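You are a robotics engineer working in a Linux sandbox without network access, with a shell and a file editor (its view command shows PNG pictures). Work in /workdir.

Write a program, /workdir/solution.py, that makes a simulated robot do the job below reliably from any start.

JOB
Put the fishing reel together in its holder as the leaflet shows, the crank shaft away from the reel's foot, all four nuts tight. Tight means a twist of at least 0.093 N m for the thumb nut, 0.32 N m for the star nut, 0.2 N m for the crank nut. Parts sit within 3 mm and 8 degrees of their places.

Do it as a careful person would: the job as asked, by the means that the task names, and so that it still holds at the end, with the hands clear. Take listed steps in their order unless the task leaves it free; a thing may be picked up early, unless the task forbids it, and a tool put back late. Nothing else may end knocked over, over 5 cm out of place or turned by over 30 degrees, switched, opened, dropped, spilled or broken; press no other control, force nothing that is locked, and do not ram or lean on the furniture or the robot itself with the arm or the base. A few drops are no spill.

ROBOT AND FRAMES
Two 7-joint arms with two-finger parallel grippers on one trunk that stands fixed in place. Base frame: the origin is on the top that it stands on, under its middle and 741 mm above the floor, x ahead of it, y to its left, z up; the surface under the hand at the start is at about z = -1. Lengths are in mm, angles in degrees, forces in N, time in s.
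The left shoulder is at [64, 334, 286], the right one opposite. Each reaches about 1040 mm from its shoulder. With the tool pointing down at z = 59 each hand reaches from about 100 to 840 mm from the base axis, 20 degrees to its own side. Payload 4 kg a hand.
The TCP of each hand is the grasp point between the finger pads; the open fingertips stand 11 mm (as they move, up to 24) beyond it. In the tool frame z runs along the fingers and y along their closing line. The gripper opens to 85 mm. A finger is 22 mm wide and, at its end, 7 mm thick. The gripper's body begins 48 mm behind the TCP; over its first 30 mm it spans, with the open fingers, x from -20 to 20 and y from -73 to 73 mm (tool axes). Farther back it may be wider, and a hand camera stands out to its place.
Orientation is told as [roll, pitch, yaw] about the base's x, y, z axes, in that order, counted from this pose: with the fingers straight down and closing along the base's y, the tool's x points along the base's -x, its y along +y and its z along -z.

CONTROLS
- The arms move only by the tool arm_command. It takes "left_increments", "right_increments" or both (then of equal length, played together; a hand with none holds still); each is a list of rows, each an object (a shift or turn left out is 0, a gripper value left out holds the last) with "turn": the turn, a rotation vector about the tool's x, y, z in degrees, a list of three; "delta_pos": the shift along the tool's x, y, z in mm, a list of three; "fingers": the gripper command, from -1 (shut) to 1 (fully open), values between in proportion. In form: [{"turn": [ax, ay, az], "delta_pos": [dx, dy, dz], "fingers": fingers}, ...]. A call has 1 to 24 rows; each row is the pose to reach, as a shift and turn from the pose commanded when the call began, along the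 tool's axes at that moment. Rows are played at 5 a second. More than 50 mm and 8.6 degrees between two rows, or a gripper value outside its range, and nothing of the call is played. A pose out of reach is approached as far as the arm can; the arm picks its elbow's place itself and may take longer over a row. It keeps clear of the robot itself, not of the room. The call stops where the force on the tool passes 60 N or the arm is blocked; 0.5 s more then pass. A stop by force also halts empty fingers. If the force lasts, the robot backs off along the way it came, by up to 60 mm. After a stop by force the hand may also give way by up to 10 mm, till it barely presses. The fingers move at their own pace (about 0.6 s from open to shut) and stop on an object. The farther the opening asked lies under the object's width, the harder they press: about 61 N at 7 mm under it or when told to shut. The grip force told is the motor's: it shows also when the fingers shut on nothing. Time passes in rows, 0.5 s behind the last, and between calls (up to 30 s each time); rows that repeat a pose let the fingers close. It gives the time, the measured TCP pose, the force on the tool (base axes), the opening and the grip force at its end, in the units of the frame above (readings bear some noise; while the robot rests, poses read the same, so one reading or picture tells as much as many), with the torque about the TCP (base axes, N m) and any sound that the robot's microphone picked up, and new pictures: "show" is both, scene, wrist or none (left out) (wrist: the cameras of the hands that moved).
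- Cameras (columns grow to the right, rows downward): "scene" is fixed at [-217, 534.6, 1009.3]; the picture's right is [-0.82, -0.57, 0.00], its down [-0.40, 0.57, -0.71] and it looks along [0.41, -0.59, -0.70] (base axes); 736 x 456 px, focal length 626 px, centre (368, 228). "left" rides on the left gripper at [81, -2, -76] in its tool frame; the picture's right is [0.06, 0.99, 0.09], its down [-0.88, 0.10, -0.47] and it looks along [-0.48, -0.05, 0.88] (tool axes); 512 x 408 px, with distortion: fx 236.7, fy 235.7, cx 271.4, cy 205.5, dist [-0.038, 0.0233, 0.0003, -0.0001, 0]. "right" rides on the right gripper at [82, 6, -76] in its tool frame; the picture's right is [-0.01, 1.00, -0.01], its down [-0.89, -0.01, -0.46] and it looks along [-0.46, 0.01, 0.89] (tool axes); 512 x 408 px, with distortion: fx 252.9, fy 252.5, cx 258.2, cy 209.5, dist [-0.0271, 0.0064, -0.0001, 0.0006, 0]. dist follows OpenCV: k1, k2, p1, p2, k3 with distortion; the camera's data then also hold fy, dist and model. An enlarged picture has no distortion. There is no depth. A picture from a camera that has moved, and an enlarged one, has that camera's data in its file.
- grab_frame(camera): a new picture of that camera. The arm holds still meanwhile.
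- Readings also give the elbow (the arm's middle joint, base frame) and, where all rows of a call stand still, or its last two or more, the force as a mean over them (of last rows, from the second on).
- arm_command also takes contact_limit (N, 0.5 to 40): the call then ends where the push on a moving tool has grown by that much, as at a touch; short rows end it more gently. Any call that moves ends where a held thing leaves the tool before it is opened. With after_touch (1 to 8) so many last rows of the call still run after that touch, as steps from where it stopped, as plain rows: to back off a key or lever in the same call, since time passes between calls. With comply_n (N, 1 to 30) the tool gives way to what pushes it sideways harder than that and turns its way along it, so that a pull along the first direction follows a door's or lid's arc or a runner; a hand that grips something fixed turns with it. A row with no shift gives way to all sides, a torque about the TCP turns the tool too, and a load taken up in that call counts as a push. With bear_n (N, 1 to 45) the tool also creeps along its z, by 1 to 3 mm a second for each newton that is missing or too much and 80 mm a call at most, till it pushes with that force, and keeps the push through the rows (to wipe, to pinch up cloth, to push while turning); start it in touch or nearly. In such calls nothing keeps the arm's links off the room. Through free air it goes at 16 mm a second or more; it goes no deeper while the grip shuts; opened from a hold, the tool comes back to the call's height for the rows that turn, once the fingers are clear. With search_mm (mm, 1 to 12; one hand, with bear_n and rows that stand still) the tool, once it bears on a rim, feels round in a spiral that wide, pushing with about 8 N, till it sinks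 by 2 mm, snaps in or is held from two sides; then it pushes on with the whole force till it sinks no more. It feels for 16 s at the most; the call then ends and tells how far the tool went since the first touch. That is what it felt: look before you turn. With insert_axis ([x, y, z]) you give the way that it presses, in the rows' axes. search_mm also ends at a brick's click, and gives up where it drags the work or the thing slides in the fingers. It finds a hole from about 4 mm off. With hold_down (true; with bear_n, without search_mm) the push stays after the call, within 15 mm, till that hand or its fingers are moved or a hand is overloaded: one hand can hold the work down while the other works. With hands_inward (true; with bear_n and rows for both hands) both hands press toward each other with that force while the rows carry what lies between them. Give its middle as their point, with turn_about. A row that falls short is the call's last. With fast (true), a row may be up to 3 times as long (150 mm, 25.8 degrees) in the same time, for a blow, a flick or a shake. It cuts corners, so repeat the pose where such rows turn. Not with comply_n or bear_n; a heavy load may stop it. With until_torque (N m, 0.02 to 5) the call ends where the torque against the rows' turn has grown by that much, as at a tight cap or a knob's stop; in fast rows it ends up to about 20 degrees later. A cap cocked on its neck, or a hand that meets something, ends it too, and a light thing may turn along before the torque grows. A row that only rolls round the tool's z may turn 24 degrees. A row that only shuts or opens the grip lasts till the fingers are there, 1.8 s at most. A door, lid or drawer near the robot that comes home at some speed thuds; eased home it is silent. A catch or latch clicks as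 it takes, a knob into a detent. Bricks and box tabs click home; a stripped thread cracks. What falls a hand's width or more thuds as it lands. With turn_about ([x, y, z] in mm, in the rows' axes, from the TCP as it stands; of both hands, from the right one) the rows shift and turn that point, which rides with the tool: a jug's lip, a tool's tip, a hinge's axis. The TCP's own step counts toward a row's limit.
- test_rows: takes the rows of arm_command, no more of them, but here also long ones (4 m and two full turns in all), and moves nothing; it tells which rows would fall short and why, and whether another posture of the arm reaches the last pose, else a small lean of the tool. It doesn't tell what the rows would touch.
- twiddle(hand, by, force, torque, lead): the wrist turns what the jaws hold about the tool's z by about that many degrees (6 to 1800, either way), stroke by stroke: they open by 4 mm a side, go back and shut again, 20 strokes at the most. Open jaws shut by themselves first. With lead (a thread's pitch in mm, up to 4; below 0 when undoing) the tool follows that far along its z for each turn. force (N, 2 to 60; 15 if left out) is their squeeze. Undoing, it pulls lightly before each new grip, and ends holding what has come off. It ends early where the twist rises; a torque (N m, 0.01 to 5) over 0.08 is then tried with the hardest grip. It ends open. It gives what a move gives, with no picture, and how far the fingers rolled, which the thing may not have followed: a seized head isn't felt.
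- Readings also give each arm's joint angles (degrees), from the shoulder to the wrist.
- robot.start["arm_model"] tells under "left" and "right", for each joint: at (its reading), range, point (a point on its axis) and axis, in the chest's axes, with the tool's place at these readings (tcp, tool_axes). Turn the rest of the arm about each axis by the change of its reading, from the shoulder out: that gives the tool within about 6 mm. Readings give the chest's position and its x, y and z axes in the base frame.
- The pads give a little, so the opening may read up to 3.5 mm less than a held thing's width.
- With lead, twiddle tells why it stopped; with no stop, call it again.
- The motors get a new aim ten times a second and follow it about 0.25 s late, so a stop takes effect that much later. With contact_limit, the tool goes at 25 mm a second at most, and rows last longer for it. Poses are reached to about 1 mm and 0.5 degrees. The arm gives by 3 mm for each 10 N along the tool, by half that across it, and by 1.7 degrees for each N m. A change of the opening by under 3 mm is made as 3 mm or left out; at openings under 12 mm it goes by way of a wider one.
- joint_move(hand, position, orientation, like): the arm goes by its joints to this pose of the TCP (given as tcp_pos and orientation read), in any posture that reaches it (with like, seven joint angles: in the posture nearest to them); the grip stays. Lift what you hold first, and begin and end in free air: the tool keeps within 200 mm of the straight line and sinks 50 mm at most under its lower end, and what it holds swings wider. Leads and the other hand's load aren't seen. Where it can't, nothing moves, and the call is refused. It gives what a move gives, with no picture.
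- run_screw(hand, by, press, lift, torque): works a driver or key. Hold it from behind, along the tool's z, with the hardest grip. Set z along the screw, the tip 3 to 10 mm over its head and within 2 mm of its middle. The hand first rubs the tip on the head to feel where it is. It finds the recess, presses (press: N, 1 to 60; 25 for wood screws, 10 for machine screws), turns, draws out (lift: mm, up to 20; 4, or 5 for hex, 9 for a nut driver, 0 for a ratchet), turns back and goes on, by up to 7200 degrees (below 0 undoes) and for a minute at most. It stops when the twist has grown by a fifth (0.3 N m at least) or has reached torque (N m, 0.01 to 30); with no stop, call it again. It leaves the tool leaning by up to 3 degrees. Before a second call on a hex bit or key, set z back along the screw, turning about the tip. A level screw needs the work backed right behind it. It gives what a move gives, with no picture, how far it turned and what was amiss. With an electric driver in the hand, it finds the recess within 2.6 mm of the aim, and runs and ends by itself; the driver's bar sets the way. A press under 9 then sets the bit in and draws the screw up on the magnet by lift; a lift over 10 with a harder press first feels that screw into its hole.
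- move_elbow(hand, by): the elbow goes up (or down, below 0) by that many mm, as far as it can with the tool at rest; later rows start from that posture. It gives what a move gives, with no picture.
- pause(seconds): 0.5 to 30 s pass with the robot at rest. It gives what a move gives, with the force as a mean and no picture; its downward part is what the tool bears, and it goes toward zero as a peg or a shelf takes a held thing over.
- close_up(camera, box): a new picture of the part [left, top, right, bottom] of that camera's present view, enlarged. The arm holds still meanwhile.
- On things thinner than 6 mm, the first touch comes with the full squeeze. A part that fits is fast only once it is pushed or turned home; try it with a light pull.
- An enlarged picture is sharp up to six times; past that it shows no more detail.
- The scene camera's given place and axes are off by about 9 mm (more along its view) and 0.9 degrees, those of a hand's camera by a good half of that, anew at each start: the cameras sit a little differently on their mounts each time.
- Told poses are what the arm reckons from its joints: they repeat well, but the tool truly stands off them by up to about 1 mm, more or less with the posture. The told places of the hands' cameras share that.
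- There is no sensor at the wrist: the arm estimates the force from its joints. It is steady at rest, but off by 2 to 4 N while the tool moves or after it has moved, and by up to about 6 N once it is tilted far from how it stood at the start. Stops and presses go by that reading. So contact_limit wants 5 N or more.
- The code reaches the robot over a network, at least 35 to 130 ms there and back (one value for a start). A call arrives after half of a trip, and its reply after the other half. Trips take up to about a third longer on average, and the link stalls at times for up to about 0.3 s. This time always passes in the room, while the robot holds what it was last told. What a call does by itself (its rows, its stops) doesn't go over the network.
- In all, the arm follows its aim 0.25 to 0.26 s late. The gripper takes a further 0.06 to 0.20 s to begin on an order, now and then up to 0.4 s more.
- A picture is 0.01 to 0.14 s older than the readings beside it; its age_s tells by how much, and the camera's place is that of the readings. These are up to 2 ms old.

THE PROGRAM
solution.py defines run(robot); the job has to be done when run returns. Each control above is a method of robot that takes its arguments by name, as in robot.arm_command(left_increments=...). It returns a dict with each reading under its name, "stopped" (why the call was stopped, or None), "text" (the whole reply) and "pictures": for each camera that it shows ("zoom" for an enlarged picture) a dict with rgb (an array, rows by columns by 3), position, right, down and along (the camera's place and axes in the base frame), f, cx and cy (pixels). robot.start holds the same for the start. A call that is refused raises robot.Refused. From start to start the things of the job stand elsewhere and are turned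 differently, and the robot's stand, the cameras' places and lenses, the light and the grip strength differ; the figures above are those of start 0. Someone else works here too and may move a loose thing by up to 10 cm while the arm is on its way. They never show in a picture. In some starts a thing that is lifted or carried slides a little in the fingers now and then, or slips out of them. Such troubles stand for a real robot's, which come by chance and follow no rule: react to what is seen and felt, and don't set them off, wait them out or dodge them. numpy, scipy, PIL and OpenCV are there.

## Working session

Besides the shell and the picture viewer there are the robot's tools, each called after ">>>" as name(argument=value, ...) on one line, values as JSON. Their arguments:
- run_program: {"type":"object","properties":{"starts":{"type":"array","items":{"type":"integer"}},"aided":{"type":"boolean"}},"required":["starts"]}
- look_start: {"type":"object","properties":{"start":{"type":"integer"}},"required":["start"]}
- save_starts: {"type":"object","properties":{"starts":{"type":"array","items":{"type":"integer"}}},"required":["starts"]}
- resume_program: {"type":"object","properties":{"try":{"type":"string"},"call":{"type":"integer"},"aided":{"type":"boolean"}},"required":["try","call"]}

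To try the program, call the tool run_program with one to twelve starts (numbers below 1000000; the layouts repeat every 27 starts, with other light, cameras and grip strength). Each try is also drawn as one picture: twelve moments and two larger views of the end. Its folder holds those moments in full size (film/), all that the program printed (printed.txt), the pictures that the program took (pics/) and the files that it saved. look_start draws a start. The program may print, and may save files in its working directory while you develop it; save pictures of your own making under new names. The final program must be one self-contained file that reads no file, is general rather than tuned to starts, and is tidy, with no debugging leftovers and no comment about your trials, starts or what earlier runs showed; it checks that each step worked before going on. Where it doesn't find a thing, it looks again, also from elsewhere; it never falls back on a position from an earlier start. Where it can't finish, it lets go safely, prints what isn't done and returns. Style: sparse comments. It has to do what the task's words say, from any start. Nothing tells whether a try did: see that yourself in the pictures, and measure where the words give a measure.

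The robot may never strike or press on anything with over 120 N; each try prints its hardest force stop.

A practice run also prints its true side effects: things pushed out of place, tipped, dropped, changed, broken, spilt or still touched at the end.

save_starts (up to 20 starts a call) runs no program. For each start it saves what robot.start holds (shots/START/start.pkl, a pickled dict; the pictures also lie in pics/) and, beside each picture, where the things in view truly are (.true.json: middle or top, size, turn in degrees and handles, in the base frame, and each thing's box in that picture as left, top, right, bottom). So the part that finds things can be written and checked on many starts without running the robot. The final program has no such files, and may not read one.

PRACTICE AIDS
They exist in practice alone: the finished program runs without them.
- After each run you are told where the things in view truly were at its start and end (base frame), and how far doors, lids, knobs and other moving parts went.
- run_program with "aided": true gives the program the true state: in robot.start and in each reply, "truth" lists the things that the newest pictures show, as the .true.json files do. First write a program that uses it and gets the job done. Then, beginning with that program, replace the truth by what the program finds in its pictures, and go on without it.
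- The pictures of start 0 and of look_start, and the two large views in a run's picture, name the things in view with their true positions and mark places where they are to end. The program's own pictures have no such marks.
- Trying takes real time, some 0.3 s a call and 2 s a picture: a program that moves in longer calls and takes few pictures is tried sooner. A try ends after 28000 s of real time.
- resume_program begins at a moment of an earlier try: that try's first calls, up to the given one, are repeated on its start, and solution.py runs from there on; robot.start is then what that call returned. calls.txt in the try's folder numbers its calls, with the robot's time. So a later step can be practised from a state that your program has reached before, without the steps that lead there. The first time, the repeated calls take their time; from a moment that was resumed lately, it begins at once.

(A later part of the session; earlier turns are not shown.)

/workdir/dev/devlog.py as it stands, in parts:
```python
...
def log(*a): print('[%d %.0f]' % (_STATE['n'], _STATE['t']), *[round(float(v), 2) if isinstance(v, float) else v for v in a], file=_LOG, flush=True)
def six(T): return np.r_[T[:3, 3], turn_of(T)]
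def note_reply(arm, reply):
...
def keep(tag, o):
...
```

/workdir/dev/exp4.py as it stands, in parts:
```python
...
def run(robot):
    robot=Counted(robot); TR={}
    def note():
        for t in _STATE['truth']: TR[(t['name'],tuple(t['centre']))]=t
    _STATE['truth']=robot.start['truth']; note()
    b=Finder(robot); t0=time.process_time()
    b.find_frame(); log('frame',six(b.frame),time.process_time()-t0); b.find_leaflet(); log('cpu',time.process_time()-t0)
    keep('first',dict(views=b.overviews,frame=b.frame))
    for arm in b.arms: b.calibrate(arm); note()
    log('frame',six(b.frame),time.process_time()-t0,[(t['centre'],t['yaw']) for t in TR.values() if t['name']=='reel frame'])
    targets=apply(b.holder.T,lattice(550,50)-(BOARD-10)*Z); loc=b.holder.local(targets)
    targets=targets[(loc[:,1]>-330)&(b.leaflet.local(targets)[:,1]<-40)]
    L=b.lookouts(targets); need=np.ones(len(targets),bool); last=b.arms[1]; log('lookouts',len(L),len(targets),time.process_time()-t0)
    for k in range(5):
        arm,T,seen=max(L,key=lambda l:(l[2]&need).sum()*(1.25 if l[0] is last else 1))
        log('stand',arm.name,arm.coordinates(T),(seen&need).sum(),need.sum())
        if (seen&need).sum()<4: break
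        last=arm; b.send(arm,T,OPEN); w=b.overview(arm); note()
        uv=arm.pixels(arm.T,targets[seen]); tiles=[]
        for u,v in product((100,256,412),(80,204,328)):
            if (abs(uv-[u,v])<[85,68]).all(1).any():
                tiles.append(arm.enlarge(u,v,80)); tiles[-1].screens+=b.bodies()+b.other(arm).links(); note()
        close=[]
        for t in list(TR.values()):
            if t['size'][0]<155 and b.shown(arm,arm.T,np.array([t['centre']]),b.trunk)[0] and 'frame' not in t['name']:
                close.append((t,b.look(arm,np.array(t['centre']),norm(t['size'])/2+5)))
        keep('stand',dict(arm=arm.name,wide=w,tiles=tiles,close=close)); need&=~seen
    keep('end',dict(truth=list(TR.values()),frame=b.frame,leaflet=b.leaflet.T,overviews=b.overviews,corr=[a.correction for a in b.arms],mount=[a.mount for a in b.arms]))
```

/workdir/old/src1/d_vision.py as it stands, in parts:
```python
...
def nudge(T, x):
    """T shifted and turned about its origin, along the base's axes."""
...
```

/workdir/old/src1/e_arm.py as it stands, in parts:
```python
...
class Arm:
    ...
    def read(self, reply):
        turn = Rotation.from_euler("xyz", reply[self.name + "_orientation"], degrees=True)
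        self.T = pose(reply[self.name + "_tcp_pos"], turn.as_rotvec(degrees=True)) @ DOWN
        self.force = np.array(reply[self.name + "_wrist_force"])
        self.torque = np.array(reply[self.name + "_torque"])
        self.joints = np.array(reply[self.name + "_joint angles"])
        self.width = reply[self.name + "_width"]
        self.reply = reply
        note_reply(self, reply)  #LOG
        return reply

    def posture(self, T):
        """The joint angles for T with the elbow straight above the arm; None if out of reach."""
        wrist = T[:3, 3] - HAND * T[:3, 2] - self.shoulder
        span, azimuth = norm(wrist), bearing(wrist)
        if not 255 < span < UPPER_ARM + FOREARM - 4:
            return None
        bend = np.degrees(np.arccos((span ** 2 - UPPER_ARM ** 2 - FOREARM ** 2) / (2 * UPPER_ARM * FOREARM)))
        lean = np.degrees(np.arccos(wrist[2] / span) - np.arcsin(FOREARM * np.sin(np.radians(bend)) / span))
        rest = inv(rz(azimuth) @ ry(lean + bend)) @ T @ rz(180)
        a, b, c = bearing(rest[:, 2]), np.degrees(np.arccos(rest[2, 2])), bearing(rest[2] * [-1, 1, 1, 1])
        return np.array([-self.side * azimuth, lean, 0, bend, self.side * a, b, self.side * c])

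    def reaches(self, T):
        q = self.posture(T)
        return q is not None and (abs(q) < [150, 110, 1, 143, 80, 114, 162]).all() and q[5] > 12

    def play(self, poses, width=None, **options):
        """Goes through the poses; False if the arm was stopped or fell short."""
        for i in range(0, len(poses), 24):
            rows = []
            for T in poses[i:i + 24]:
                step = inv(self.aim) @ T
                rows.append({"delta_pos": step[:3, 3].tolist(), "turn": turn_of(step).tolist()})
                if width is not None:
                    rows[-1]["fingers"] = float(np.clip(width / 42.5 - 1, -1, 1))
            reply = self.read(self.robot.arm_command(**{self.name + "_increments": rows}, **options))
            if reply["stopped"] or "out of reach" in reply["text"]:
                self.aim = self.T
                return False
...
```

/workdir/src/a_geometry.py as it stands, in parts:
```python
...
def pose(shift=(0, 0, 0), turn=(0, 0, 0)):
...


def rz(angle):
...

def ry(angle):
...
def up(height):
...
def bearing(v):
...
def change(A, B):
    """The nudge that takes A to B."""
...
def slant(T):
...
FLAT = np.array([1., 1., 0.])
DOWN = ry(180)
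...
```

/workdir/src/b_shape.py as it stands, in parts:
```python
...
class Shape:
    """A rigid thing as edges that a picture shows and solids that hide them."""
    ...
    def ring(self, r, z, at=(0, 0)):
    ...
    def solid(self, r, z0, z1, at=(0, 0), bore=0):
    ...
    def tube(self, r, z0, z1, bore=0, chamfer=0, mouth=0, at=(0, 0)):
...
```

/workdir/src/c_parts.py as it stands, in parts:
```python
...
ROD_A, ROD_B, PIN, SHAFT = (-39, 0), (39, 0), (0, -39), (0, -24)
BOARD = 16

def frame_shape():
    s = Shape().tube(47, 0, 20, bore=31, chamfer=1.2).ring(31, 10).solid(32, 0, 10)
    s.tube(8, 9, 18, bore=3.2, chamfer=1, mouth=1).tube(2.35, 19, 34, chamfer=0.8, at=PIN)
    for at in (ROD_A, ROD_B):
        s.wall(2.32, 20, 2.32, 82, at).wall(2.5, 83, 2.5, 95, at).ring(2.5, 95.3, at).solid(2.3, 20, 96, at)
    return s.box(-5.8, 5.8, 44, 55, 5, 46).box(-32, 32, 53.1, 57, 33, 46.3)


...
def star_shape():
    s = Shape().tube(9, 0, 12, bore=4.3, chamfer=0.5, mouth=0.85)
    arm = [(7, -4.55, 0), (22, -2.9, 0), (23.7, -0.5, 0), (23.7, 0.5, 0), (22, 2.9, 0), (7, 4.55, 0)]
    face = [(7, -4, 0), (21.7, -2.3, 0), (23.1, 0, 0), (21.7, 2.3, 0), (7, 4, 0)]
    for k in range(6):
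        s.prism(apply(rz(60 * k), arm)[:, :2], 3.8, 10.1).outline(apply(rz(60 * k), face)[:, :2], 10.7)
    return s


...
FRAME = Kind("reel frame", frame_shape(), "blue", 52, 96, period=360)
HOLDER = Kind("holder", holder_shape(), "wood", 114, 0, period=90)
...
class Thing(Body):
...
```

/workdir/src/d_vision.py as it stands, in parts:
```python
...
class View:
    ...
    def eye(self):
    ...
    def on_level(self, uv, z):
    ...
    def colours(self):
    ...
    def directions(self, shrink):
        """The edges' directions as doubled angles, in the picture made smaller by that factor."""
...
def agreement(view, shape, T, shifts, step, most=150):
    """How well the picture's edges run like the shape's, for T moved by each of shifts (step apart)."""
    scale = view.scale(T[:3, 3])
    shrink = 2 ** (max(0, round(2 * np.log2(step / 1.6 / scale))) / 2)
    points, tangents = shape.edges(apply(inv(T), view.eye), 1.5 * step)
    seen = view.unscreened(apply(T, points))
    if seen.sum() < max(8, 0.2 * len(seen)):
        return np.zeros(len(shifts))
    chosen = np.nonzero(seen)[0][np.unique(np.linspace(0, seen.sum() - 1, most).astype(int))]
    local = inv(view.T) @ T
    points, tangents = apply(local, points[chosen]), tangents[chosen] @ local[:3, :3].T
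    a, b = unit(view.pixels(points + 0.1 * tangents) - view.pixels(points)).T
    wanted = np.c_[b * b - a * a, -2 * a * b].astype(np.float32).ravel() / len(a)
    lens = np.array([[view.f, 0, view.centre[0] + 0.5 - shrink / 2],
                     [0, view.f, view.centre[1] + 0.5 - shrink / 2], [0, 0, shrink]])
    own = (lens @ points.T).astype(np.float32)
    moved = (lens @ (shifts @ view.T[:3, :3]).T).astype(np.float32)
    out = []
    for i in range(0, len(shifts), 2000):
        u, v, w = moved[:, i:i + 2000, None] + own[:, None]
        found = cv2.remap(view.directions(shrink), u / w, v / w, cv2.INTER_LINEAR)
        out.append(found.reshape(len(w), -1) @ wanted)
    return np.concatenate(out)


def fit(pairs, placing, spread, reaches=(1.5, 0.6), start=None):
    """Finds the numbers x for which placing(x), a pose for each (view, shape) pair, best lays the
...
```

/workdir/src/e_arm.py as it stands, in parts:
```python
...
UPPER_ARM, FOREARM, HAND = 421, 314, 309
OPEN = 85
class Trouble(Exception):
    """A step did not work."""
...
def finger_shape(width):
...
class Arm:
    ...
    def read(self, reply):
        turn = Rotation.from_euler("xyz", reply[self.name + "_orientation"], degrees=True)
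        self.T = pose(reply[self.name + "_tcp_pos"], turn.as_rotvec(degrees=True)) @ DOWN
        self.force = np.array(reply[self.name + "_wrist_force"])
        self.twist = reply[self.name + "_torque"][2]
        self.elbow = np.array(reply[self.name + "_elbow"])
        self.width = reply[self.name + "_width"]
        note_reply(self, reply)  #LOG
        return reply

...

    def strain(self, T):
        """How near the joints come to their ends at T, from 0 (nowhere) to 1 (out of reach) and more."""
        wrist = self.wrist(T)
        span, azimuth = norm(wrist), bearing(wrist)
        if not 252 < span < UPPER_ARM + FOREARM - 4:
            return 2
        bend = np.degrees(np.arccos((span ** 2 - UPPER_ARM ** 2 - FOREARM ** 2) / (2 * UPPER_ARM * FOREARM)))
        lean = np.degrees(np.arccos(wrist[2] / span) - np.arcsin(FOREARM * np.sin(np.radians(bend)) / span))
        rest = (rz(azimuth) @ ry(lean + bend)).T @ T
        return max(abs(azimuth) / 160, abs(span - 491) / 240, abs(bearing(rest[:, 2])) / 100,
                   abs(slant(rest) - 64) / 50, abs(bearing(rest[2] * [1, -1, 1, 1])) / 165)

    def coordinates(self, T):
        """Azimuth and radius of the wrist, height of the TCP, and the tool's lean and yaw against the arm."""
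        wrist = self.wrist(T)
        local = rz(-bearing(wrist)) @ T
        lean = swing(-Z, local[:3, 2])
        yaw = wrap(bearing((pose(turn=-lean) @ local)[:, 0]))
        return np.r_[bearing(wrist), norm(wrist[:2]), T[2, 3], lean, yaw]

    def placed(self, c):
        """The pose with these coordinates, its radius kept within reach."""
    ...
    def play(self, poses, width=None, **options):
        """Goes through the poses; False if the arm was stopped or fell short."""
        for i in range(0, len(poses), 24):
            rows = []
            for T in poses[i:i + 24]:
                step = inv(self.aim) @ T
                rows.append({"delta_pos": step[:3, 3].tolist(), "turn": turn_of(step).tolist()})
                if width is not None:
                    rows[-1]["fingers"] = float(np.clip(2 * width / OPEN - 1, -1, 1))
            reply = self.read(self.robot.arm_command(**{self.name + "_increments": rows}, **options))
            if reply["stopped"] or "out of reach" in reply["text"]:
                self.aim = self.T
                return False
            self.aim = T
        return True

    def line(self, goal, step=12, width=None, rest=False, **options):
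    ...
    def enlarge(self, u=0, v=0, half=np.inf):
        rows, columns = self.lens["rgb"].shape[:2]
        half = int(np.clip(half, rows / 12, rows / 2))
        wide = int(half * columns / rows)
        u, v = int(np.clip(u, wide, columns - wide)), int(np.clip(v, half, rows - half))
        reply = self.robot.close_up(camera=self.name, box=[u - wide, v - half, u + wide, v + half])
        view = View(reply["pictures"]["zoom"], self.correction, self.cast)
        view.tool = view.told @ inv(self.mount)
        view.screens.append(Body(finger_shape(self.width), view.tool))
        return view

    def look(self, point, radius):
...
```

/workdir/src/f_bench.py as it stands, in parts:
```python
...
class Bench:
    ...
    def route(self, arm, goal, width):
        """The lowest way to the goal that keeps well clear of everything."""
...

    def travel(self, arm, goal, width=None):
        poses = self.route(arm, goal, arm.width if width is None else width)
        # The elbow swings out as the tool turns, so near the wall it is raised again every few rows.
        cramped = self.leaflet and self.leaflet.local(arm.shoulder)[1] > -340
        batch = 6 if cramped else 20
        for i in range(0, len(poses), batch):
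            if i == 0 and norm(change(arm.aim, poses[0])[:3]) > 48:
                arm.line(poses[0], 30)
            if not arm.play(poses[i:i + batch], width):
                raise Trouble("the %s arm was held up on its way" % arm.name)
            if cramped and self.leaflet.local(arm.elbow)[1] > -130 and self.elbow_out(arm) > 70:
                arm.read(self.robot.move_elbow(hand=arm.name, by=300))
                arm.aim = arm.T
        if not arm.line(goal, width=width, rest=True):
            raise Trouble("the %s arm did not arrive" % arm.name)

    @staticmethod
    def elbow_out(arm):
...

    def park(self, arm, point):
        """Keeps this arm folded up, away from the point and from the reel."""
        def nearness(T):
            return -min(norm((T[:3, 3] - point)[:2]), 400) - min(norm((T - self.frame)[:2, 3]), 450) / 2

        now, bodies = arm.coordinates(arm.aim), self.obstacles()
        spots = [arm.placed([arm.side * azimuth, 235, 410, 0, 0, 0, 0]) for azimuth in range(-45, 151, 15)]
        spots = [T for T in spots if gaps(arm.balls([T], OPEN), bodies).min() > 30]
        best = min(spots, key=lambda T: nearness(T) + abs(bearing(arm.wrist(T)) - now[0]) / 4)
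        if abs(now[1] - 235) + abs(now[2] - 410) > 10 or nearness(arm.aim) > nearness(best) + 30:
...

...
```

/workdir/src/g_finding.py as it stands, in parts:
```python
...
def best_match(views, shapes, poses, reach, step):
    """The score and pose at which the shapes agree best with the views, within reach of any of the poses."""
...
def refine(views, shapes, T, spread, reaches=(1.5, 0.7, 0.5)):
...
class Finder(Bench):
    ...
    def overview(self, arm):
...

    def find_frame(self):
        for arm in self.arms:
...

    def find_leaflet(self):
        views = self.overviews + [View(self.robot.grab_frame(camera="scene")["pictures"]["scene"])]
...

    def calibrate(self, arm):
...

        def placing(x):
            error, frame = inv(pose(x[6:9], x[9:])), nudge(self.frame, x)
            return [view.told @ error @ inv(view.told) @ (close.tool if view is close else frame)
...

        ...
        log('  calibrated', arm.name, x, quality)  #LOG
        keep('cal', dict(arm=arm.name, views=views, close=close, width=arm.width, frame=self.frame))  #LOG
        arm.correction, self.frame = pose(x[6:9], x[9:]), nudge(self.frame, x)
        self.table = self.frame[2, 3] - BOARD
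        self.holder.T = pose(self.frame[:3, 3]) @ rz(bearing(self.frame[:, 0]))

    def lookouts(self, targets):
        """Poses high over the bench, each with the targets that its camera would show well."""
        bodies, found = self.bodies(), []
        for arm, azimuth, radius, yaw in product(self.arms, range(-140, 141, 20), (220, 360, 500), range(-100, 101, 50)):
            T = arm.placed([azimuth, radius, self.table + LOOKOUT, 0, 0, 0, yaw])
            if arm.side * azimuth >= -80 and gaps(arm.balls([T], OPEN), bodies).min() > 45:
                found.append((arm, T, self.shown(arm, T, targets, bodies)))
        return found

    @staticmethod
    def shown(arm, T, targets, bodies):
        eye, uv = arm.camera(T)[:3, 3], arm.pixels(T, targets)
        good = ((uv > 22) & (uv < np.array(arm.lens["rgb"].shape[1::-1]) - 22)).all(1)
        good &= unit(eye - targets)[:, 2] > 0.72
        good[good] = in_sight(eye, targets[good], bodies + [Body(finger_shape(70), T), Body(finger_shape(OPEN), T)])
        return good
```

```bash
cd /workdir; cut -c1-260 runs/016_start19/log.txt | sed 's/  */ /g' | head -90
```

```text
[2 0] left [[0.0, 0.0, -1.0], [0.86, -0.51, 0.0], [0.34, 0.57, 0.74], [0.56, 0.5, -0.65], [0.7, -0.71, 0.06], [0.71, 0.7, -0.0], [0.0, -0.0, -1.0]]
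[3 2] [121.8 -37.9 74.2 84.9 37.5 103.7 138.7] [ -0.78 7.32 0. 83.42 -0. 89.26 -179.22]
[4 10] jm left 7.8 like [-0. -7.36 0. 96.31 0. 91.05 0. ] got [ 0.3 -7.3 0.4 96.1 0.2 91.4 0.4] [-0.2 -0.3 -0.1 0.1 0.2 -0.3] [ 7. 336.1 702.8]
[4 10] right [[0.0, 0.0, 1.0], [-0.33, 0.94, 0.0], [-0.36, -0.13, -0.92], [-0.61, 0.78, 0.13], [-0.78, -0.62, 0.11], [-0.62, 0.78, 0.0], [0.0, 0.0, 1.0]]
[5 11] [ 20. 22.3 -20.2 64.8 7.5 94.1 141.8] [ 32.25 20.89 0. 65.48 -0. 93.63 -147.75]
[6 19] jm right 7.9 like [ 0. -7.36 0. 96.31 0. 91.05 0. ] got [ 1.1 -7.5 1. 96.4 0.3 91.1 0. ] [-0.5 0. -0.2 -0.1 -0.1 0.1] [ 5. -336. 703.2]
[7 21] go [0, 260, 380, 20, 0, 0, 30] [ 5.2 -7.4 4.6 103.1 -19.4 84.1 31.2] [ 0.09 -7.12 0. 102.99 20.04 84.34 -31.86] [ 7. -339.9 703.1]
[8 22] go [0, 260, 380, 0, 0, 0, 0] [ 0.8 -7.4 1.2 99.8 -0.1 87.5 0.2] [-0.39 -7.36 0. 99.89 0.2 87.38 -0.2 ] [ 6.1 -336. 703. ]
[9 24] go [0, 260, 380, 20, 0, 0, 30] [ -4.3 -7.1 -3.1 102.9 19.5 84.2 -31.2] [ -0.35 -7.1 0. 103.11 19.91 84.35 -32.19] [ 8. 331. 703.2]
[10 26] go [0, 260, 380, 0, 0, 0, 0] [ 0.2 -7.4 0.6 99.9 -0.1 87.4 0.2] [-0.17 -7.41 0. 99.96 -0.2 87.25 0.08] [ 6. 335.9 703. ]
[11 27] go [-10, 250, 380, 0, 0, 0, 0] [ -3.4 -9. 5.8 101.1 0.7 87.7 -1. ] [-10.26 -8.77 0. 101.06 0.2 87.6 -0.17] [ -5.8 -331.9 700.9]
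[12 28] jm right 1.1 like [-10. -8.71 0. 101.05 0. 87.66 0. ] got [ -8.2 -8.8 1.7 100.9 0.1 87.8 -0.1] [ 0.4 0.31 0.2 0.1 -0.02 0. ] [ -4.1 -326. 702.1]
[13 30] go [-10, 250, 380, 0, 0, 0, 60] [ -0.7 -9.1 7.7 101.2 1.2 87.8 58.4] [-10.05 -8.72 0. 101.08 -0. 87.64 -60.15] [ -5.9 -335. 700.9]
[14 33] go [-10, 250, 380, 0, 0, 0, 140] [ 9.8 -9.6 16.1 101.4 2.7 87.9 136.1] [ -10.01 -8.71 0. 101.05 -0.08 87.72 -140.11] [ -7. -347. 701.1]
[15 34] > right hand out of reach, approached as far as the arm can: row 1
[15 34] me 0.9 [ 9.8 -9.6 16.1 101.4 2.7 88. 135.9] [ 0.1 0.1 0. 0. -0. -0.1] [ -7. -347. 701.1]
[16 34] go [-10, 250, 360, 0, 0, 0, 140] [ 9.7 -9.3 16.2 104.8 2.7 84.3 136. ] [ -9.94 -8.36 0. 104.43 -0.09 84.13 -139.83] [ -4. -347.2 701. ]
[17 39] go [-10, 250, 380, 0, 0, 0, 0] [ -7.5 -8.8 2.2 101. 0.4 87.8 -0.6] [ -9.97 -8.71 0. 101.04 0. 87.67 0.23] [ -3.9 -327. 702. ]
[18 43] go [-10, 250, 380, 0, 0, 0, -140] [ -24. -8.8 -11.1 100.8 -1.7 87.7 -137.1] [-10.01 -8.82 0. 101.2 -0.01 87.48 140.29] [ -1.9 -308. 701. ]
[19 44] jm right 1.2 like [ -17. -8.75 -5.55 100.93 -0.85 87.68 -138.55] got [ -18.9 -8.7 -7. 100.9 -1.1 87.7 -138. ] [-0.1 -0.09 -0.4 -0.09 -0.05 0. ] [ -2.9 -313.8 702.3]
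[20 45] jm right 1.1 like [ -10. -8.71 0. 101.05 0. 87.66 -140. ] got [ -11.2 -8.8 -0.7 101.1 -0.1 87.6 -139.6] [ 0.1 0.1 0.1 0.14 -0.04 0. ] [ -3.9 -322.9 702. ]
[21 48] idle [ -11.2 -8.8 -0.8 101.1 -0.1 87.6 -139.6]
[22 52] go [-10, 310, 380, 0, 0, 0, 0] [-2.9 -0.6 7. 93.7 0.2 87.1 0.1] [-9.76 -0.36 0. 93.59 -0.2 86.97 0.05] [ 56.1 -335.1 706.8]
[23 53] jm right 1.2 like [-10. -0.48 0. 93.71 0. 86.77 0. ] got [-2.9 -0.6 7. 93.7 0.2 87. -0.1] [-0.09 0.23 0.2 -0.08 0.12 0. ] [ 56.1 -335.1 706.8]
[24 56] go [-10, 310, 380, 0, 0, 0, 60] [-2.6 -0.9 7.5 94.1 0.1 86.6 60.1] [-10.02 -0.66 0. 93.89 -0.01 86.55 -60.02] [ 54.1 -334.9 706.9]
[25 58] go [-10, 310, 380, 0, 0, 0, 140] [ -1.9 -0.8 8.3 94. 0. 86.8 140.5] [ -10.16 -0.5 0. 93.73 0.14 86.78 -140.47] [ 54.9 -335. 707. ]
[26 59] > right hand out of reach, approached as far as the arm can: row 1
[26 59] me 1.0 [ -1.9 -0.8 8.3 93.9 0. 86.8 140.3] [ 0. 0. 0. 0. -0. -0.2] [ 54.9 -335. 707. ]
[27 60] go [-10, 310, 360, 0, 0, 0, 140] [ -2. -0.5 8.3 97.3 -0.1 83.2 140.4] [ -10.18 -0.24 0. 97.21 0.14 83.04 -140.29] [ 56.9 -334.8 707.1]
[28 64] go [-10, 310, 380, 0, 0, 0, 0] [-3.1 -0.8 7. 93.9 0.2 86.7 0. ] [-10.01 -0.49 0. 93.79 -0.1 86.6 0.09] [ 55.2 -335.1 707. ]
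[29 68] go [-10, 310, 380, 0, 0, 0, -140] [ -4.5 -0.7 5.6 93.9 0.2 86.7 -140.1] [-10. -0.47 0. 93.82 -0.08 86.58 140.11] [ 55.2 -335.1 707. ]
[30 69] jm right 0.9 like [ -7.25 -0.59 2.8 93.8 0.1 86.74 -140.05] got [ -4.5 -0.7 5.6 93.7 0.1 86.9 -139.9] [ 0.41 -0.37 0.2 -0.09 -0.05 0. ] [ 55.2 -335.1 707. ]
[31 70] jm right 1.0 like [ -10. -0.48 0. 93.71 0. 86.77 -140. ] got [ -4.5 -0.7 5.6 93.7 0.1 86.9 -139.9] [0. 0. 0. 0. 0. 0.] [ 55.2 -335.1 707. ]
[32 73] idle [ -4.5 -0.7 5.6 93.7 0.1 86.9 -139.9]
[33 77] go [-10, 380, 380, 0, 0, 0, 0] [-14.9 9.2 -5.6 83. 0.7 87.8 -0.3] [-10.21 9.06 0. 83.27 0.2 87.67 -0.52] [ 122.9 -351.9 701. ]
[34 78] jm right 1.1 like [-10. 9.05 0. 83.22 0. 87.73 0. ] got [-10.5 9. -0.2 83.3 -0.2 87.8 0.4] [-0.23 0.09 -0.3 0.2 -0.03 0.2 ] [ 123. -347.2 701. ]
[35 81] go [-10, 380, 380, 0, 0, 0, 60] [-15.2 9.3 -6.1 82.9 0.9 87.8 58.8] [-10.11 9.12 0. 83.14 0.09 87.69 -59.72] [ 123.1 -353.1 701. ]
[36 83] go [-10, 380, 380, 0, 0, 0, 140] [-21.9 9.6 -14.4 82.8 2.4 87.8 137.6] [ -9.95 8.93 0. 83.28 -0.05 87.57 -139.95] [ 120.9 -361.1 701. ]
[37 84] > right hand out of reach, approached as far as the arm can: row 1
[37 84] me 1.0 [-21.8 9.6 -14.4 82.8 2.4 87.8 137.4] [ 0.1 -0.1 -0.1 -0.06 0.08 -0.1 ] [ 122.1 -361. 701. ]
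[38 85] go [-10, 380, 360, 0, 0, 0, 140] [-21.9 9.8 -14.4 86.3 2.5 84.1 137.3] [ -9.93 9.21 0. 86.78 -0.06 83.93 -139.83] [ 123.1 -360.9 701.1]
[39 89] go [-10, 380, 380, 0, 0, 0, 0] [-9.4 9.1 0.8 83. 0. 88. 0. ] [-9.92 9.15 0. 83.08 -0.1 87.87 0.39] [ 125. -346. 701.]
[40 94] go [-10, 380, 380, 0, 0, 0, -140] [ 2.5 8.8 15.1 83.7 -2.2 87.8 -137.6] [ -9.85 9.04 0. 83.31 -0.14 87.66 140.36] [ 126.1 -332.9 701.1]
[41 95] jm right 1.1 like [ -3.75 8.93 7.55 83.46 -1.1 87.76 -138.8 ] got [ -1.5 8.9 10.4 83.5 -1.5 87.8 -138.2] [-0.03 0.09 -0.4 -0.14 0.04 0. ] [ 126.2 -337.1 700.9]
[42 96] jm right 1.1 like [ -10. 9.05 0. 83.22 0. 87.73 -140. ] got [ -9.1 9. 1.1 83.2 -0.1 87.8 -139.7] [ 0. 0. 0.1 0. -0. 0. ] [ 123.9 -346.1 701.1]
[43 98] idle [ -9.1 9. 1.2 83.2 -0.1 87.8 -139.7]
[44 103] go [-10, 330, 150, 0, 0, 0, 0] [-22.1 17.1 -14.7 120.6 6.3 43.2 -6.5] [-10. 16.31 0. 121.04 -0. 42.85 -0.1 ] [ 171.1 -381. 689. ]
[45 104] jm right 1.5 like [-10. 16.18 0. 121.19 0. 42.63 0. ] got [-10.3 16.2 -0.3 121. 0.1 42.9 -0.1] [ 0.21 0.4 -0.2 0.02 0.1 -0.1 ] [ 174.1 -356.1 689.9]
[46 106] go [-10, 330, 150, 0, 0, 0, 60] [-21.1 16.6 -13.5 121. 6. 42.7 53.9] [ -9.94 16.01 0. 121.38 -0.22 42.36 -59.88] [ 168.9 -378. 689.1]
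[47 109] go [-10, 330, 150, 0, 0, 0, 140] [-36.2 19.2 -32.6 120.4 14.9 44. 124.6] [ -10.09 16.03 0. 121.37 -0.08 42.38 -140.24] [ 165. -415. 684.]
[48 111] > right hand out of reach, approached as far as the arm can: row 1
[48 111] me 1.6 [-19.6 16.5 -11.5 121. 4.9 42.7 135.1] [ 0.1 0.3 -0.3 -0. 0. 0. ] [ 170. -375. 690.]
[49 111] go [-10, 330, 130, 0, 0, 0, 140] [-19. 18.9 -11.2 122.6 6. 38.9 133.9] [ -9.89 18.44 0. 122.9 -0.21 38.51 -139.93] [ 185.9 -379. 684. ]
[50 116] go [-10, 330, 150, 0, 0, 0, 0] [ 7.7 16.5 22.4 121.6 -9.2 43.7 10.4] [-10.24 16.19 0. 120.96 0.29 43.05 -0.36] [ 181. -319.1 689. ]
[51 120] go [-10, 330, 150, 0, 0, 0, -140] [ 34.3 22.6 58.1 122.7 -26.1 48. -110.2] [ -9.97 16.04 0. 121.33 0.09 42.56 139.96] [ 201.8 -242.8 672.1]
[52 122] jm right 2.1 like [ 12.15 19.39 29.05 121.94 -13.05 45.32 -125.1 ] got [ 14.3 17.1 30.4 121.8 -12.3 44.1 -126.2] [ 0.31 -0.2 0.7 -0.05 0.09 -0.1 ] [ 183.9 -304.9 687. ]
[53 124] jm right 2.2 like [ -10. 16.18 0. 121.19 0. 42.63 -140. ] got [ -10.3 16.1 -0.2 121. 0.3 43. -140.1] [-0.1 0.1 0.1 0. 0. 0.1] [ 174. -356. 690.]
[54 127] idle [ -10.3 16.1 -0.2 121. 0.2 43.1 -140.1]
[55 131] > stops so far: 1 | stopped in row 17 (right hand): the arm was blocked (hand on something outside); the commanded pose is now the measured one
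[55 131] go [-10, 450, 150, 0, 0, 0, 0] [-28.7 21. -24.9 114.8 17.6 48.7 -46.1] [ -9.2 18.97 0. 115.44 -6.2 46.74 34.25] [ 188.1 -407.2 678.8]
[56 135] > stops so far: 1
[56 135] jm right 3.9 like [ -9.2 18.97 0. 115.44 -6.2 46.74 34.25] got [ 24.8 22.8 45.2 116.3 -15.1 48.7 -10.9] [-0.2 -0.1 0. 0.05 0.22 -0.1 ] [ 214.9 -265.8 672.1]
[57 138] > stops so far: 2 | stopped in row 11 (right hand): the arm was blocked (hand on something outside); the commanded pose is now the measured one
[57 138] go [-10, 450, 150, 0, 0, 0, 60] [ 3.8 25.4 17.3 106. -8.7 52.8 64.7] [ -8.55 25.16 0. 105.55 -0.39 52.04 -55.47] [ 241.9 -323. 665. ]
[58 140] > the right forearm leant on something, up to 71 N | hardest press of base, trunk or arm so far: 71 N | stops so far: 3 | stopped in row 8 (right hand): the arm was blocked (forearm on something outside); the commanded pose is now the measured one
[58 140] go [-10, 450, 150, 0, 0, 0, 140] [ -6.7 27. 4.2 102.8 -3.1 52.9 110. ] [ -9.52 27.24 0. 102.64 0.83 52.73 -107.67] [ 250. -357.9 659.9]
[59 141] > right hand out of reach, approached as far as the arm can: row 1 | the right forearm leant on something, up to 8 N | hardest press of base, trunk or arm so far: 71 N | stops so far: 3
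[59 141] me 0.9 [ -6.7 27.1 4.2 102.8 -3.1 52.9 109.9] [-0.9 -0.1 -0.5 -0.01 0.1 -0.1 ] [ 250. -357.9 659.9]
[60 143] > the right forearm leant on something, up to 41 N | hardest press of base, trunk or arm so far: 71 N | stops so far: 3
[60 143] go [-10, 450, 130, 0, 0, 0, 140] [-11.7 26.7 -3.8 108.1 4.3 41.2 134.5] [ -8.78 26.59 0. 108.26 -1.61 41. -136.87] [ 243.1 -374. 662.1]
[61 145] > hardest press of base, trunk or arm so far: 71 N | stops so far: 4, the hardest at 64 N | stopped in row 9 (right hand): the force on the tool passed its limit at 64 N (the readings are from after the stop); the commanded pose is now the measure
[61 145] go [-10, 450, 150, 0, 0, 0, 0] [ 4.4 28.5 10.3 103.5 -2.8 47.3 86.9] [ -2.77 28.58 0. 103.26 -3.89 47.17 -80.39] [ 262. -320. 655.]
[62 149] > hardest press of base, trunk or arm so far: 71 N | stops so far: 5, the hardest at 74 N | stopped in row 15 (right hand): the force on the tool passed its limit at 74 N (the readings are from after the stop); the commanded pose is now the measur
[62 149] go [-10, 450, 150, 0, 0, 0, -140] [ 32.2 31.8 40.7 106.5 -14.2 45.3 -4.3] [ 4.29 27.91 0. 105.43 -14.81 45.27 31.98] [ 253.9 -216.1 641.1]
[63 150] > hardest press of base, trunk or arm so far: 71 N | stops so far: 5, the hardest at 74 N
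[63 150] jm right 1.3 like [ 18.24 29.86 20.35 105.96 -14.5 45.29 -18.14] got [ 24.7 29.6 29.5 106.1 -5.7 44.5 -12.5] [-0.2 0. 0. 0.03 0.1 -0.2 ] [ 254. -246.8 650. ]
[64 152] > hardest press of base, trunk or arm so far: 71 N | stops so far: 5, the hardest at 74 N
[64 152] jm right 1.4 like [ 4.29 27.91 0. 105.43 -14.81 45.27 -31.98] got [ 15.5 28.1 16.1 105.7 4. 44.5 -21.7] [-0.4 -0.5 0.6 0. 0. 0. ] [ 254.2 -281.9 656. ]
[65 154] > hardest press of base, trunk or arm so far: 71 N | stops so far: 5, the hardest at 74 N
[65 154] idle [ 15.5 28.1 16.1 105.7 3.9 44.5 -21.7]
[66 156] > hardest press of base, trunk or arm so far: 71 N | stops so far: 6, the hardest at 90 N | stopped in row 4 (right hand): the force on the tool passed its limit at 90 N (the readings are from after the stop); the commanded pose is now the measure
[66 156] go [-10, 600, 150, 0, 0, 0, 0] [ 11.1 27.9 11.9 100. 4.7 55.2 -11.1] [ 3.06 27.93 0. 99.71 -11.31 55.75 17.63] [ 256.1 -297.1 657. ]
[67 157] > hardest press of base, trunk or arm so far: 71 N | stops so far: 6, the hardest at 90 N
[67 157] jm right 1.4 like [ 3.06 27.93 0. 99.71 -11.31 55.75 17.63] got [ 18.1 28.6 22.1 100.2 -1.2 55.1 -5.3] [-0.2 -0.3 0.3 0.11 0.09 0.2 ] [ 254.8 -272. 654. ]
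[68 159] > hardest press of base, trunk or arm so far: 71 N | stops so far: 7, the hardest at 90 N | stopped in row 5 (right hand): the force on the tool passed its limit at 61 N (the readings are from after the stop); the commanded pose is now the measure
[68 159] go [-10, 600, 150, 0, 0, 0, 60] [10.4 29.6 14.7 96.1 0.7 60. 16.4] [ 0.7 29.5 0. 95.77 -8.64 60.35 -8.82] [ 266.9 -297.9 651.1]
[69 160] > hardest press of base, trunk or arm so far: 71 N | stops so far: 8, the hardest at 90 N | stopped in row 6 (right hand): the arm was blocked (hand on something outside); the commanded pose is now the measured one
[69 160] go [-10, 600, 150, 0, 0, 0, 140] [ 3.2 30.7 5.3 93. 4.4 66.1 44.8] [ -0.23 30.91 0. 92.86 -7.13 66.32 -42.13] [ 276. -324.2 647.1]
[70 161] > right hand out of reach, approached as far as the arm can: row 1 | hardest press of base, trunk or arm so far: 71 N | stops so far: 8, the hardest at 90 N
[70 161] me 0.9 [ 2.7 31.3 5. 92.1 4.1 67.4 45.8] [-0.6 0.2 0.3 0.53 0.98 0.48] [ 279.1 -325. 645.2]
```

```bash
cd /workdir
python3 - <<'EOF'
import re
def sub(fn,a,b):
    s=open(fn).read(); assert s.count(a)==1,(fn,a,s.count(a)); open(fn,'w').write(s.replace(a,b))
def between(fn,a,b,new):
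    s=open(fn).read(); i=s.index(a); j=s.index(b,i) if b else len(s); open(fn,'w').write(s[:i]+new+s[j:])
open('tmp/ed.py','w').write('''def sub(fn,a,b):
    s=open(fn).read(); assert s.count(a)==1,(fn,a,s.count(a)); open(fn,'w').write(s.replace(a,b))
def between(fn,a,b,new):
    s=open(fn).read(); i=s.index(a); j=s.index(b,i) if b else len(s); open(fn,'w').write(s[:i]+new+s[j:])
''')
between('src/e_arm.py','    def strain(self, T):','    def coordinates(','''    def posture(self, T):
        """The joint angles at T with the elbow straight up."""
        wrist = self.wrist(T)
        span, azimuth = norm(wrist), bearing(wrist)
        bend = np.arccos(np.clip((span ** 2 - UPPER_ARM ** 2 - FOREARM ** 2) / (2 * UPPER_ARM * FOREARM), -1, 1))
        lean, bend = np.degrees([np.arccos(wrist[2] / span) - np.arcsin(FOREARM * np.sin(bend) / span), bend])
        rest = (rz(azimuth) @ ry(lean + bend)).T @ T
        return np.array([-self.side * azimuth, lean, 0, bend, self.side * bearing(rest[:, 2]), slant(rest),
                         -self.side * bearing(rest[2])])

    def strain(self, T):
        """How near the joints come to their ends at T, from 0 (nowhere) to 1 (out of reach) and more."""
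        ends = abs(self.posture(T)[[0, 4, 5, 6]] - [0, 0, 64, 0]) / [160, 100, 50, 165]
        return max(*ends, abs(norm(self.wrist(T)) - 491) / 240)

    def reach(self, T, joints):
        angles = Rotation.from_matrix((T @ DOWN)[:3, :3]).as_euler("xyz", degrees=True)
        self.read(self.robot.joint_move(hand=self.name, position=T[:3, 3].tolist(), orientation=angles.tolist(),
                                        like=joints.tolist()))
        self.aim = self.T

    def straighten(self):
        """Raises the elbow, which swings out as the tool turns, in steps that leave the tool where it is."""
        T = self.aim
        for remaining in range(int(abs(self.joints[2]) / 28), 0, -1):
            self.reach(T, self.joints + (self.posture(T) - self.joints) / (remaining + 0.2))

''')
sub('src/e_arm.py','''        self.width = reply[self.name + "_width"]
''','''        self.joints = np.array(reply[self.name + "_joint angles"])
        self.width = reply[self.name + "_width"]
''')
between('src/f_bench.py','    def travel(','    def park(','''    def travel(self, arm, goal, width=None):
        for _ in range(2):
            poses = self.route(arm, goal, arm.width if width is None else width) or [goal]
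            top = 1 + int(np.argmax([round(T[2, 3]) for T in poses]))
            if norm(change(arm.aim, poses[0])[:3]) > 48:
                arm.line(poses[0], 30)
            if abs(arm.joints[2]) > 28 and len(poses) > 3:
                arm.play(poses[:top], width)
                arm.straighten()
                poses = poses[top - 1:]
            if arm.play(poses, width) and arm.line(goal, width=width, rest=True):
                return
            if arm.stopped:
                break
        raise Trouble("the %s arm was held up on its way" % arm.name)

''')
sub('src/e_arm.py','''            if reply["stopped"] or "out of reach" in reply["text"]:''','''            if self.stopped or "out of reach" in reply["text"]:''')
sub('src/e_arm.py','''        note_reply(self, reply)''','''        self.stopped = reply["stopped"]
        note_reply(self, reply)''')
sub('src/c_parts.py','''def frame_shape():
    s = Shape().tube(47, 0, 20, bore=31, chamfer=1.2).ring(31, 10).solid(32, 0, 10)
    s.tube(8, 9, 18, bore=3.2, chamfer=1, mouth=1).tube(2.35, 19, 34, chamfer=0.8, at=PIN)
''','''def dish_shape():
    s = Shape().tube(47, 0, 20, bore=31, chamfer=1.2).ring(31, 10).solid(32, 0, 10)
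    return s.tube(8, 9, 18, bore=3.2, chamfer=1, mouth=1)


def frame_shape():
    s = dish_shape().tube(2.35, 19, 34, chamfer=0.8, at=PIN)
''')
sub('src/d_vision.py','''        found = cv2.remap(view.directions(shrink), u / w, v / w, cv2.INTER_LINEAR)''','''        w = np.maximum(w, 1)
        found = cv2.remap(view.directions(shrink), u / w, v / w, cv2.INTER_LINEAR)''')
between('src/g_finding.py','    def find_frame(','    def find_leaflet(','''    def sight_frame(self, arm):
        """Blue things in the arm's view, rated by how well they pass for the frame on its square holder."""
        wide, shapes = self.overview(arm), [dish_shape(), HOLDER.shape]
        _, _, stats, middles = cv2.connectedComponentsWithStats(wide.colours["blue"].astype(np.uint8))
        for i in 1 + np.argsort(-stats[1:, 4])[:3]:
            spot = wide.on_level(middles[i], self.table + BOARD + 12) - 12 * Z
            if stats[i, 4] > 150 and norm(spot) < 900:
                view = arm.look(spot + 20 * Z, 130)
                _, T = best_match([view], shapes, [pose(spot) @ rz(a) for a in range(0, 90, 5)], 32, 4)
                _, T = refine([view], shapes, T, (8, 8, 10, 0.7, 0.7, 4), (7, 4, 2))
                score, T = best_match([view], shapes, [T], 0, 2.5)
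                log('  frame?', arm.name, spot, score, _)  #LOG
                yield score, T

    def find_frame(self):
        sightings = []
        for arm in self.arms:
            arm.line(up(390 - arm.aim[2, 3]) @ arm.aim, 30, OPEN, rest=True)
            sightings += self.sight_frame(arm)
        for arm in self.arms:
            T = arm.placed([np.clip(arm.coordinates(arm.aim)[0], -20, 20), 270, 400, 0, 0, 0, 0])
            arm.reach(T, arm.posture(T))
        for (azimuth, yaw), arm in product(((-25, 125), (-25, -125), (30, -125), (30, 125)), self.arms):
            if len(self.overviews) > 3 and max((score for score, _ in sightings), default=0) > 0.3:
                break
            self.travel(arm, arm.placed([arm.side * azimuth, 260, 390, 0, 0, 0, arm.side * yaw]))
            sightings += self.sight_frame(arm)
        score, T = max(sightings, key=lambda sighting: sighting[0], default=(0, None))
        if score < 0.2:
            raise Trouble("the reel frame was not found")
        self.frame = pose(T[:3, 3] * FLAT + (self.table + BOARD) * Z) @ rz(bearing(T[:, 0]))
        self.reel, self.holder = [Thing(FRAME, np.eye(4))], Thing(HOLDER, self.frame)

''')
between('src/g_finding.py','        def placing(x):\n            error','    def lookouts(','''        keep('cal', dict(arm=arm.name, views=views, close=close, width=arm.width, frame=self.frame))  #LOG

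        def placing(x):
            error, frame = inv(pose(x[6:9], x[9:])), nudge(self.frame, x)
            return [view.T @ error @ inv(view.told) @ (close.tool if view is close else frame)
                    for view in views + 3 * [close]]

        spread = np.array([10, 10, 0.5, 0.1, 0.1, 3, 6, 6, 8, 0.6, 0.6, 0.6])
        x, _ = fit([(view, dish_shape()) for view in views], placing, spread, (20, 16, 12, 8, 5, 3, 2))
        scores = [sum(agreement(view, FRAME.shape, T @ rz(yaw), np.zeros((1, 3)), 3, 400)[0]
                      for view, T in zip(views, placing(x))) for yaw in range(0, 360, 3)]
        self.frame = self.frame @ rz(3 * np.argmax(scores))
        pairs = [(view, FRAME.shape) for view in views]
        x, _ = fit(pairs, placing, spread, (4, 2, 1), x)
        spread[2] = 5
        x, quality = fit(pairs + 3 * [(close, finger_shape(arm.width))], placing, spread, (5, 3, 2, 1, 1), x)
        log('  calibrated', arm.name, x, quality, np.sort(scores)[[-1, -2, -3, -4, -5, -6, 60]])  #LOG
        arm.correction, self.frame = pose(x[6:9], x[9:]), nudge(self.frame, x)
        self.table = self.frame[2, 3] - BOARD
        for view in views + self.overviews:
            view.T = view.told @ view.arm.correction
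        level = pose(self.frame[:3, 3]) @ rz(bearing(self.frame[:, 0]))
        _, T = best_match(views[::2], [HOLDER.shape], [level @ rz(a) for a in range(-44, 45, 2)], 3, 3)
        _, self.holder.T = refine(views, [HOLDER.shape], T, (3, 3, 0.01, 0.01, 0.01, 2), (4, 2))
        log('  holder', _, six(inv(self.frame) @ self.holder.T))  #LOG

''')
sub('src/e_arm.py','''        view.tool = view.told @ inv(self.mount)''','''        view.arm, view.tool = self, view.told @ inv(self.mount)''')
sub('dev/exp4.py','for k in range(5):','for k in range(6):')
sub('dev/exp4.py','(1.25 if','(1.1 if')
EOF
python3 build.py dev/exp4.py
```

```text
1046 lines
```

>>> run_program(starts=[112,127,115], aided=true)

```text
start 112: the program ran to its end; ended at 170 s after 183 calls; force stops 0; side effects: none; picture: runs/017_start112/film.png
truly, at the start (base frame, mm): spacer pillar middle [421.0, -200.0, -3.0], turned -93.0 degrees; spacer pillar middle [184.0, -247.0, 11.0], turned -176.0 degrees; spacer pillar middle [317.0, -305.0, 11.0], turned -21.0 degrees; line spool middle [471.0, -244.0, 26.0], turned 24.0 degrees; bridge plate middle [136.0, 53.0, 23.0], turned 88.0 degrees; small gear middle [226.0, 9.0, -3.0], turned -68.0 degrees; large gear middle [394.0, -395.0, -4.0], turned 75.0 degrees; drag collar middle [384.0, -480.0, 1.0], turned 1.0 degrees; gear cover middle [267.0, -526.0, 5.0], turned -96.0 degrees; double crank middle [444.0, -556.0, 7.0], turned -79.0 degrees; thumb nut middle [233.0, -55.0, -2.0], turned -90.0 degrees; thumb nut middle [145.0, -326.0, -2.0], turned 160.0 degrees; star nut middle [347.0, -363.0, -3.0], turned -31.0 degrees; crank nut middle [355.0, -121.0, 0.0], turned -95.0 degrees; spool block middle [410.0, -22.0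, 4.0], turned -72.0 degrees; reel frame middle [317.0, -219.0, 55.0], turned -123.0 degrees
truly, at the end (base frame, mm): spacer pillar middle [421.0, -200.0, -3.0], turned -93.0 degrees; spacer pillar middle [184.0, -247.0, 11.0], turned -176.0 degrees; spacer pillar middle [317.0, -305.0, 11.0], turned -21.0 degrees; line spool middle [471.0, -244.0, 26.0], turned 24.0 degrees; bridge plate middle [136.0, 53.0, 23.0], turned 88.0 degrees; small gear middle [226.0, 9.0, -3.0], turned -68.0 degrees; large gear middle [394.0, -395.0, -4.0], turned 75.0 degrees; drag collar middle [384.0, -480.0, 1.0], turned 1.0 degrees; gear cover middle [267.0, -526.0, 5.0], turned -96.0 degrees; double crank middle [444.0, -556.0, 7.0], turned -79.0 degrees; thumb nut middle [233.0, -55.0, -2.0], turned -90.0 degrees; thumb nut middle [145.0, -326.0, -2.0], turned 160.0 degrees; star nut middle [347.0, -363.0, -3.0], turned -31.0 degrees; crank nut middle [355.0, -121.0, 0.0], turned -95.0 degrees; reel frame middle [317.0, -219.0, 55.0], turned -123.0 degrees; spool block middle [410.0, -22.0, 4.0], turned -72.0 degrees

start 127: the program ran to its end; ended at 232 s after 234 calls; force stops 0; side effects: none; picture: runs/017_start127/film.png
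truly, at the start (base frame, mm): spacer pillar middle [330.0, 345.0, 18.0], turned 24.0 degrees; spacer pillar middle [434.0, 50.0, 18.0], turned 172.0 degrees; spacer pillar middle [361.0, -75.0, 18.0], turned 67.0 degrees; line spool middle [523.0, 83.0, 33.0], turned -48.0 degrees; bridge plate middle [500.0, 367.0, 30.0], turned 159.0 degrees; small gear middle [407.0, 186.0, 4.0], turned 20.0 degrees; large gear middle [292.0, -238.0, 3.0], turned -36.0 degrees; drag collar middle [180.0, -141.0, 8.0], turned 94.0 degrees; gear cover middle [62.0, 189.0, 12.0], turned 120.0 degrees; double crank middle [211.0, -26.0, 14.0], turned 28.0 degrees; thumb nut middle [433.0, -12.0, 5.0], turned -23.0 degrees; thumb nut middle [348.0, 385.0, 5.0], turned 36.0 degrees; star nut middle [265.0, 261.0, 4.0], turned -151.0 degrees; crank nut middle [188.0, 76.0, 7.0], turned 75.0 degrees; reel frame middle [324.0, 99.0, 62.0], turned -137.0 degrees; leaflet middle [595.0, -95.0, 131.0], turned -137.0 degrees
truly, at the end (base frame, mm): spacer pillar middle [330.0, 345.0, 18.0], turned 24.0 degrees; spacer pillar middle [434.0, 50.0, 18.0], turned 172.0 degrees; spacer pillar middle [361.0, -75.0, 18.0], turned 67.0 degrees; line spool middle [523.0, 83.0, 33.0], turned -48.0 degrees; bridge plate middle [500.0, 367.0, 30.0], turned 159.0 degrees; small gear middle [407.0, 186.0, 4.0], turned 20.0 degrees; large gear middle [292.0, -238.0, 3.0], turned -36.0 degrees; drag collar middle [180.0, -141.0, 8.0], turned 94.0 degrees; gear cover middle [62.0, 189.0, 12.0], turned 120.0 degrees; double crank middle [211.0, -26.0, 14.0], turned 28.0 degrees; thumb nut middle [433.0, -12.0, 5.0], turned -23.0 degrees; thumb nut middle [348.0, 385.0, 5.0], turned 36.0 degrees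; star nut middle [265.0, 261.0, 4.0], turned -151.0 degrees; crank nut middle [188.0, 76.0, 7.0], turned 75.0 degrees; reel frame middle [324.0, 99.0, 62.0], turned -137.0 degrees

start 115: the program ran to its end; ended at 195 s after 196 calls; force stops 0; side effects: none; picture: runs/017_start115/film.png
truly, at the start (base frame, mm): spacer pillar middle [378.0, -235.0, 11.0], turned 15.0 degrees; spacer pillar middle [358.0, -369.0, 11.0], turned -135.0 degrees; spacer pillar middle [79.0, -251.0, 11.0], turned -161.0 degrees; line spool middle [125.0, -192.0, 26.0], turned 63.0 degrees; bridge plate middle [149.0, -30.0, 23.0], turned 27.0 degrees; small gear middle [147.0, -321.0, -3.0], turned -114.0 degrees; large gear middle [264.0, 21.0, -5.0], turned -162.0 degrees; drag collar middle [259.0, -441.0, 0.0], turned 20.0 degrees; gear cover middle [198.0, -515.0, 4.0], turned -50.0 degrees; double crank middle [433.0, -513.0, 6.0], turned -39.0 degrees; thumb nut middle [247.0, -396.0, -2.0], turned -148.0 degrees; thumb nut middle [198.0, -413.0, -2.0], turned -76.0 degrees; star nut middle [429.0, -256.0, -3.0], turned 165.0 degrees; crank nut middle [137.0, -426.0, -1.0], turned 133.0 degrees; spool block middle [364.0, -85.0, 4.0], turned -137.0 degrees; leaflet middle [589.0, -225.0, 123.0], turned -96.0 degrees
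truly, at the end (base frame, mm): spacer pillar middle [378.0, -235.0, 11.0], turned 15.0 degrees; spacer pillar middle [358.0, -369.0, 11.0], turned -135.0 degrees; spacer pillar middle [79.0, -251.0, 11.0], turned -161.0 degrees; line spool middle [125.0, -192.0, 26.0], turned 63.0 degrees; bridge plate middle [149.0, -30.0, 23.0], turned 27.0 degrees; small gear middle [147.0, -321.0, -3.0], turned -114.0 degrees; large gear middle [264.0, 21.0, -5.0], turned -162.0 degrees; drag collar middle [259.0, -441.0, 0.0], turned 20.0 degrees; gear cover middle [198.0, -515.0, 4.0], turned -50.0 degrees; double crank middle [433.0, -513.0, 6.0], turned -39.0 degrees; thumb nut middle [247.0, -396.0, -2.0], turned -148.0 degrees; thumb nut middle [198.0, -413.0, -2.0], turned -76.0 degrees; star nut middle [429.0, -256.0, -3.0], turned 165.0 degrees; crank nut middle [137.0, -426.0, -1.0], turned 133.0 degrees
```

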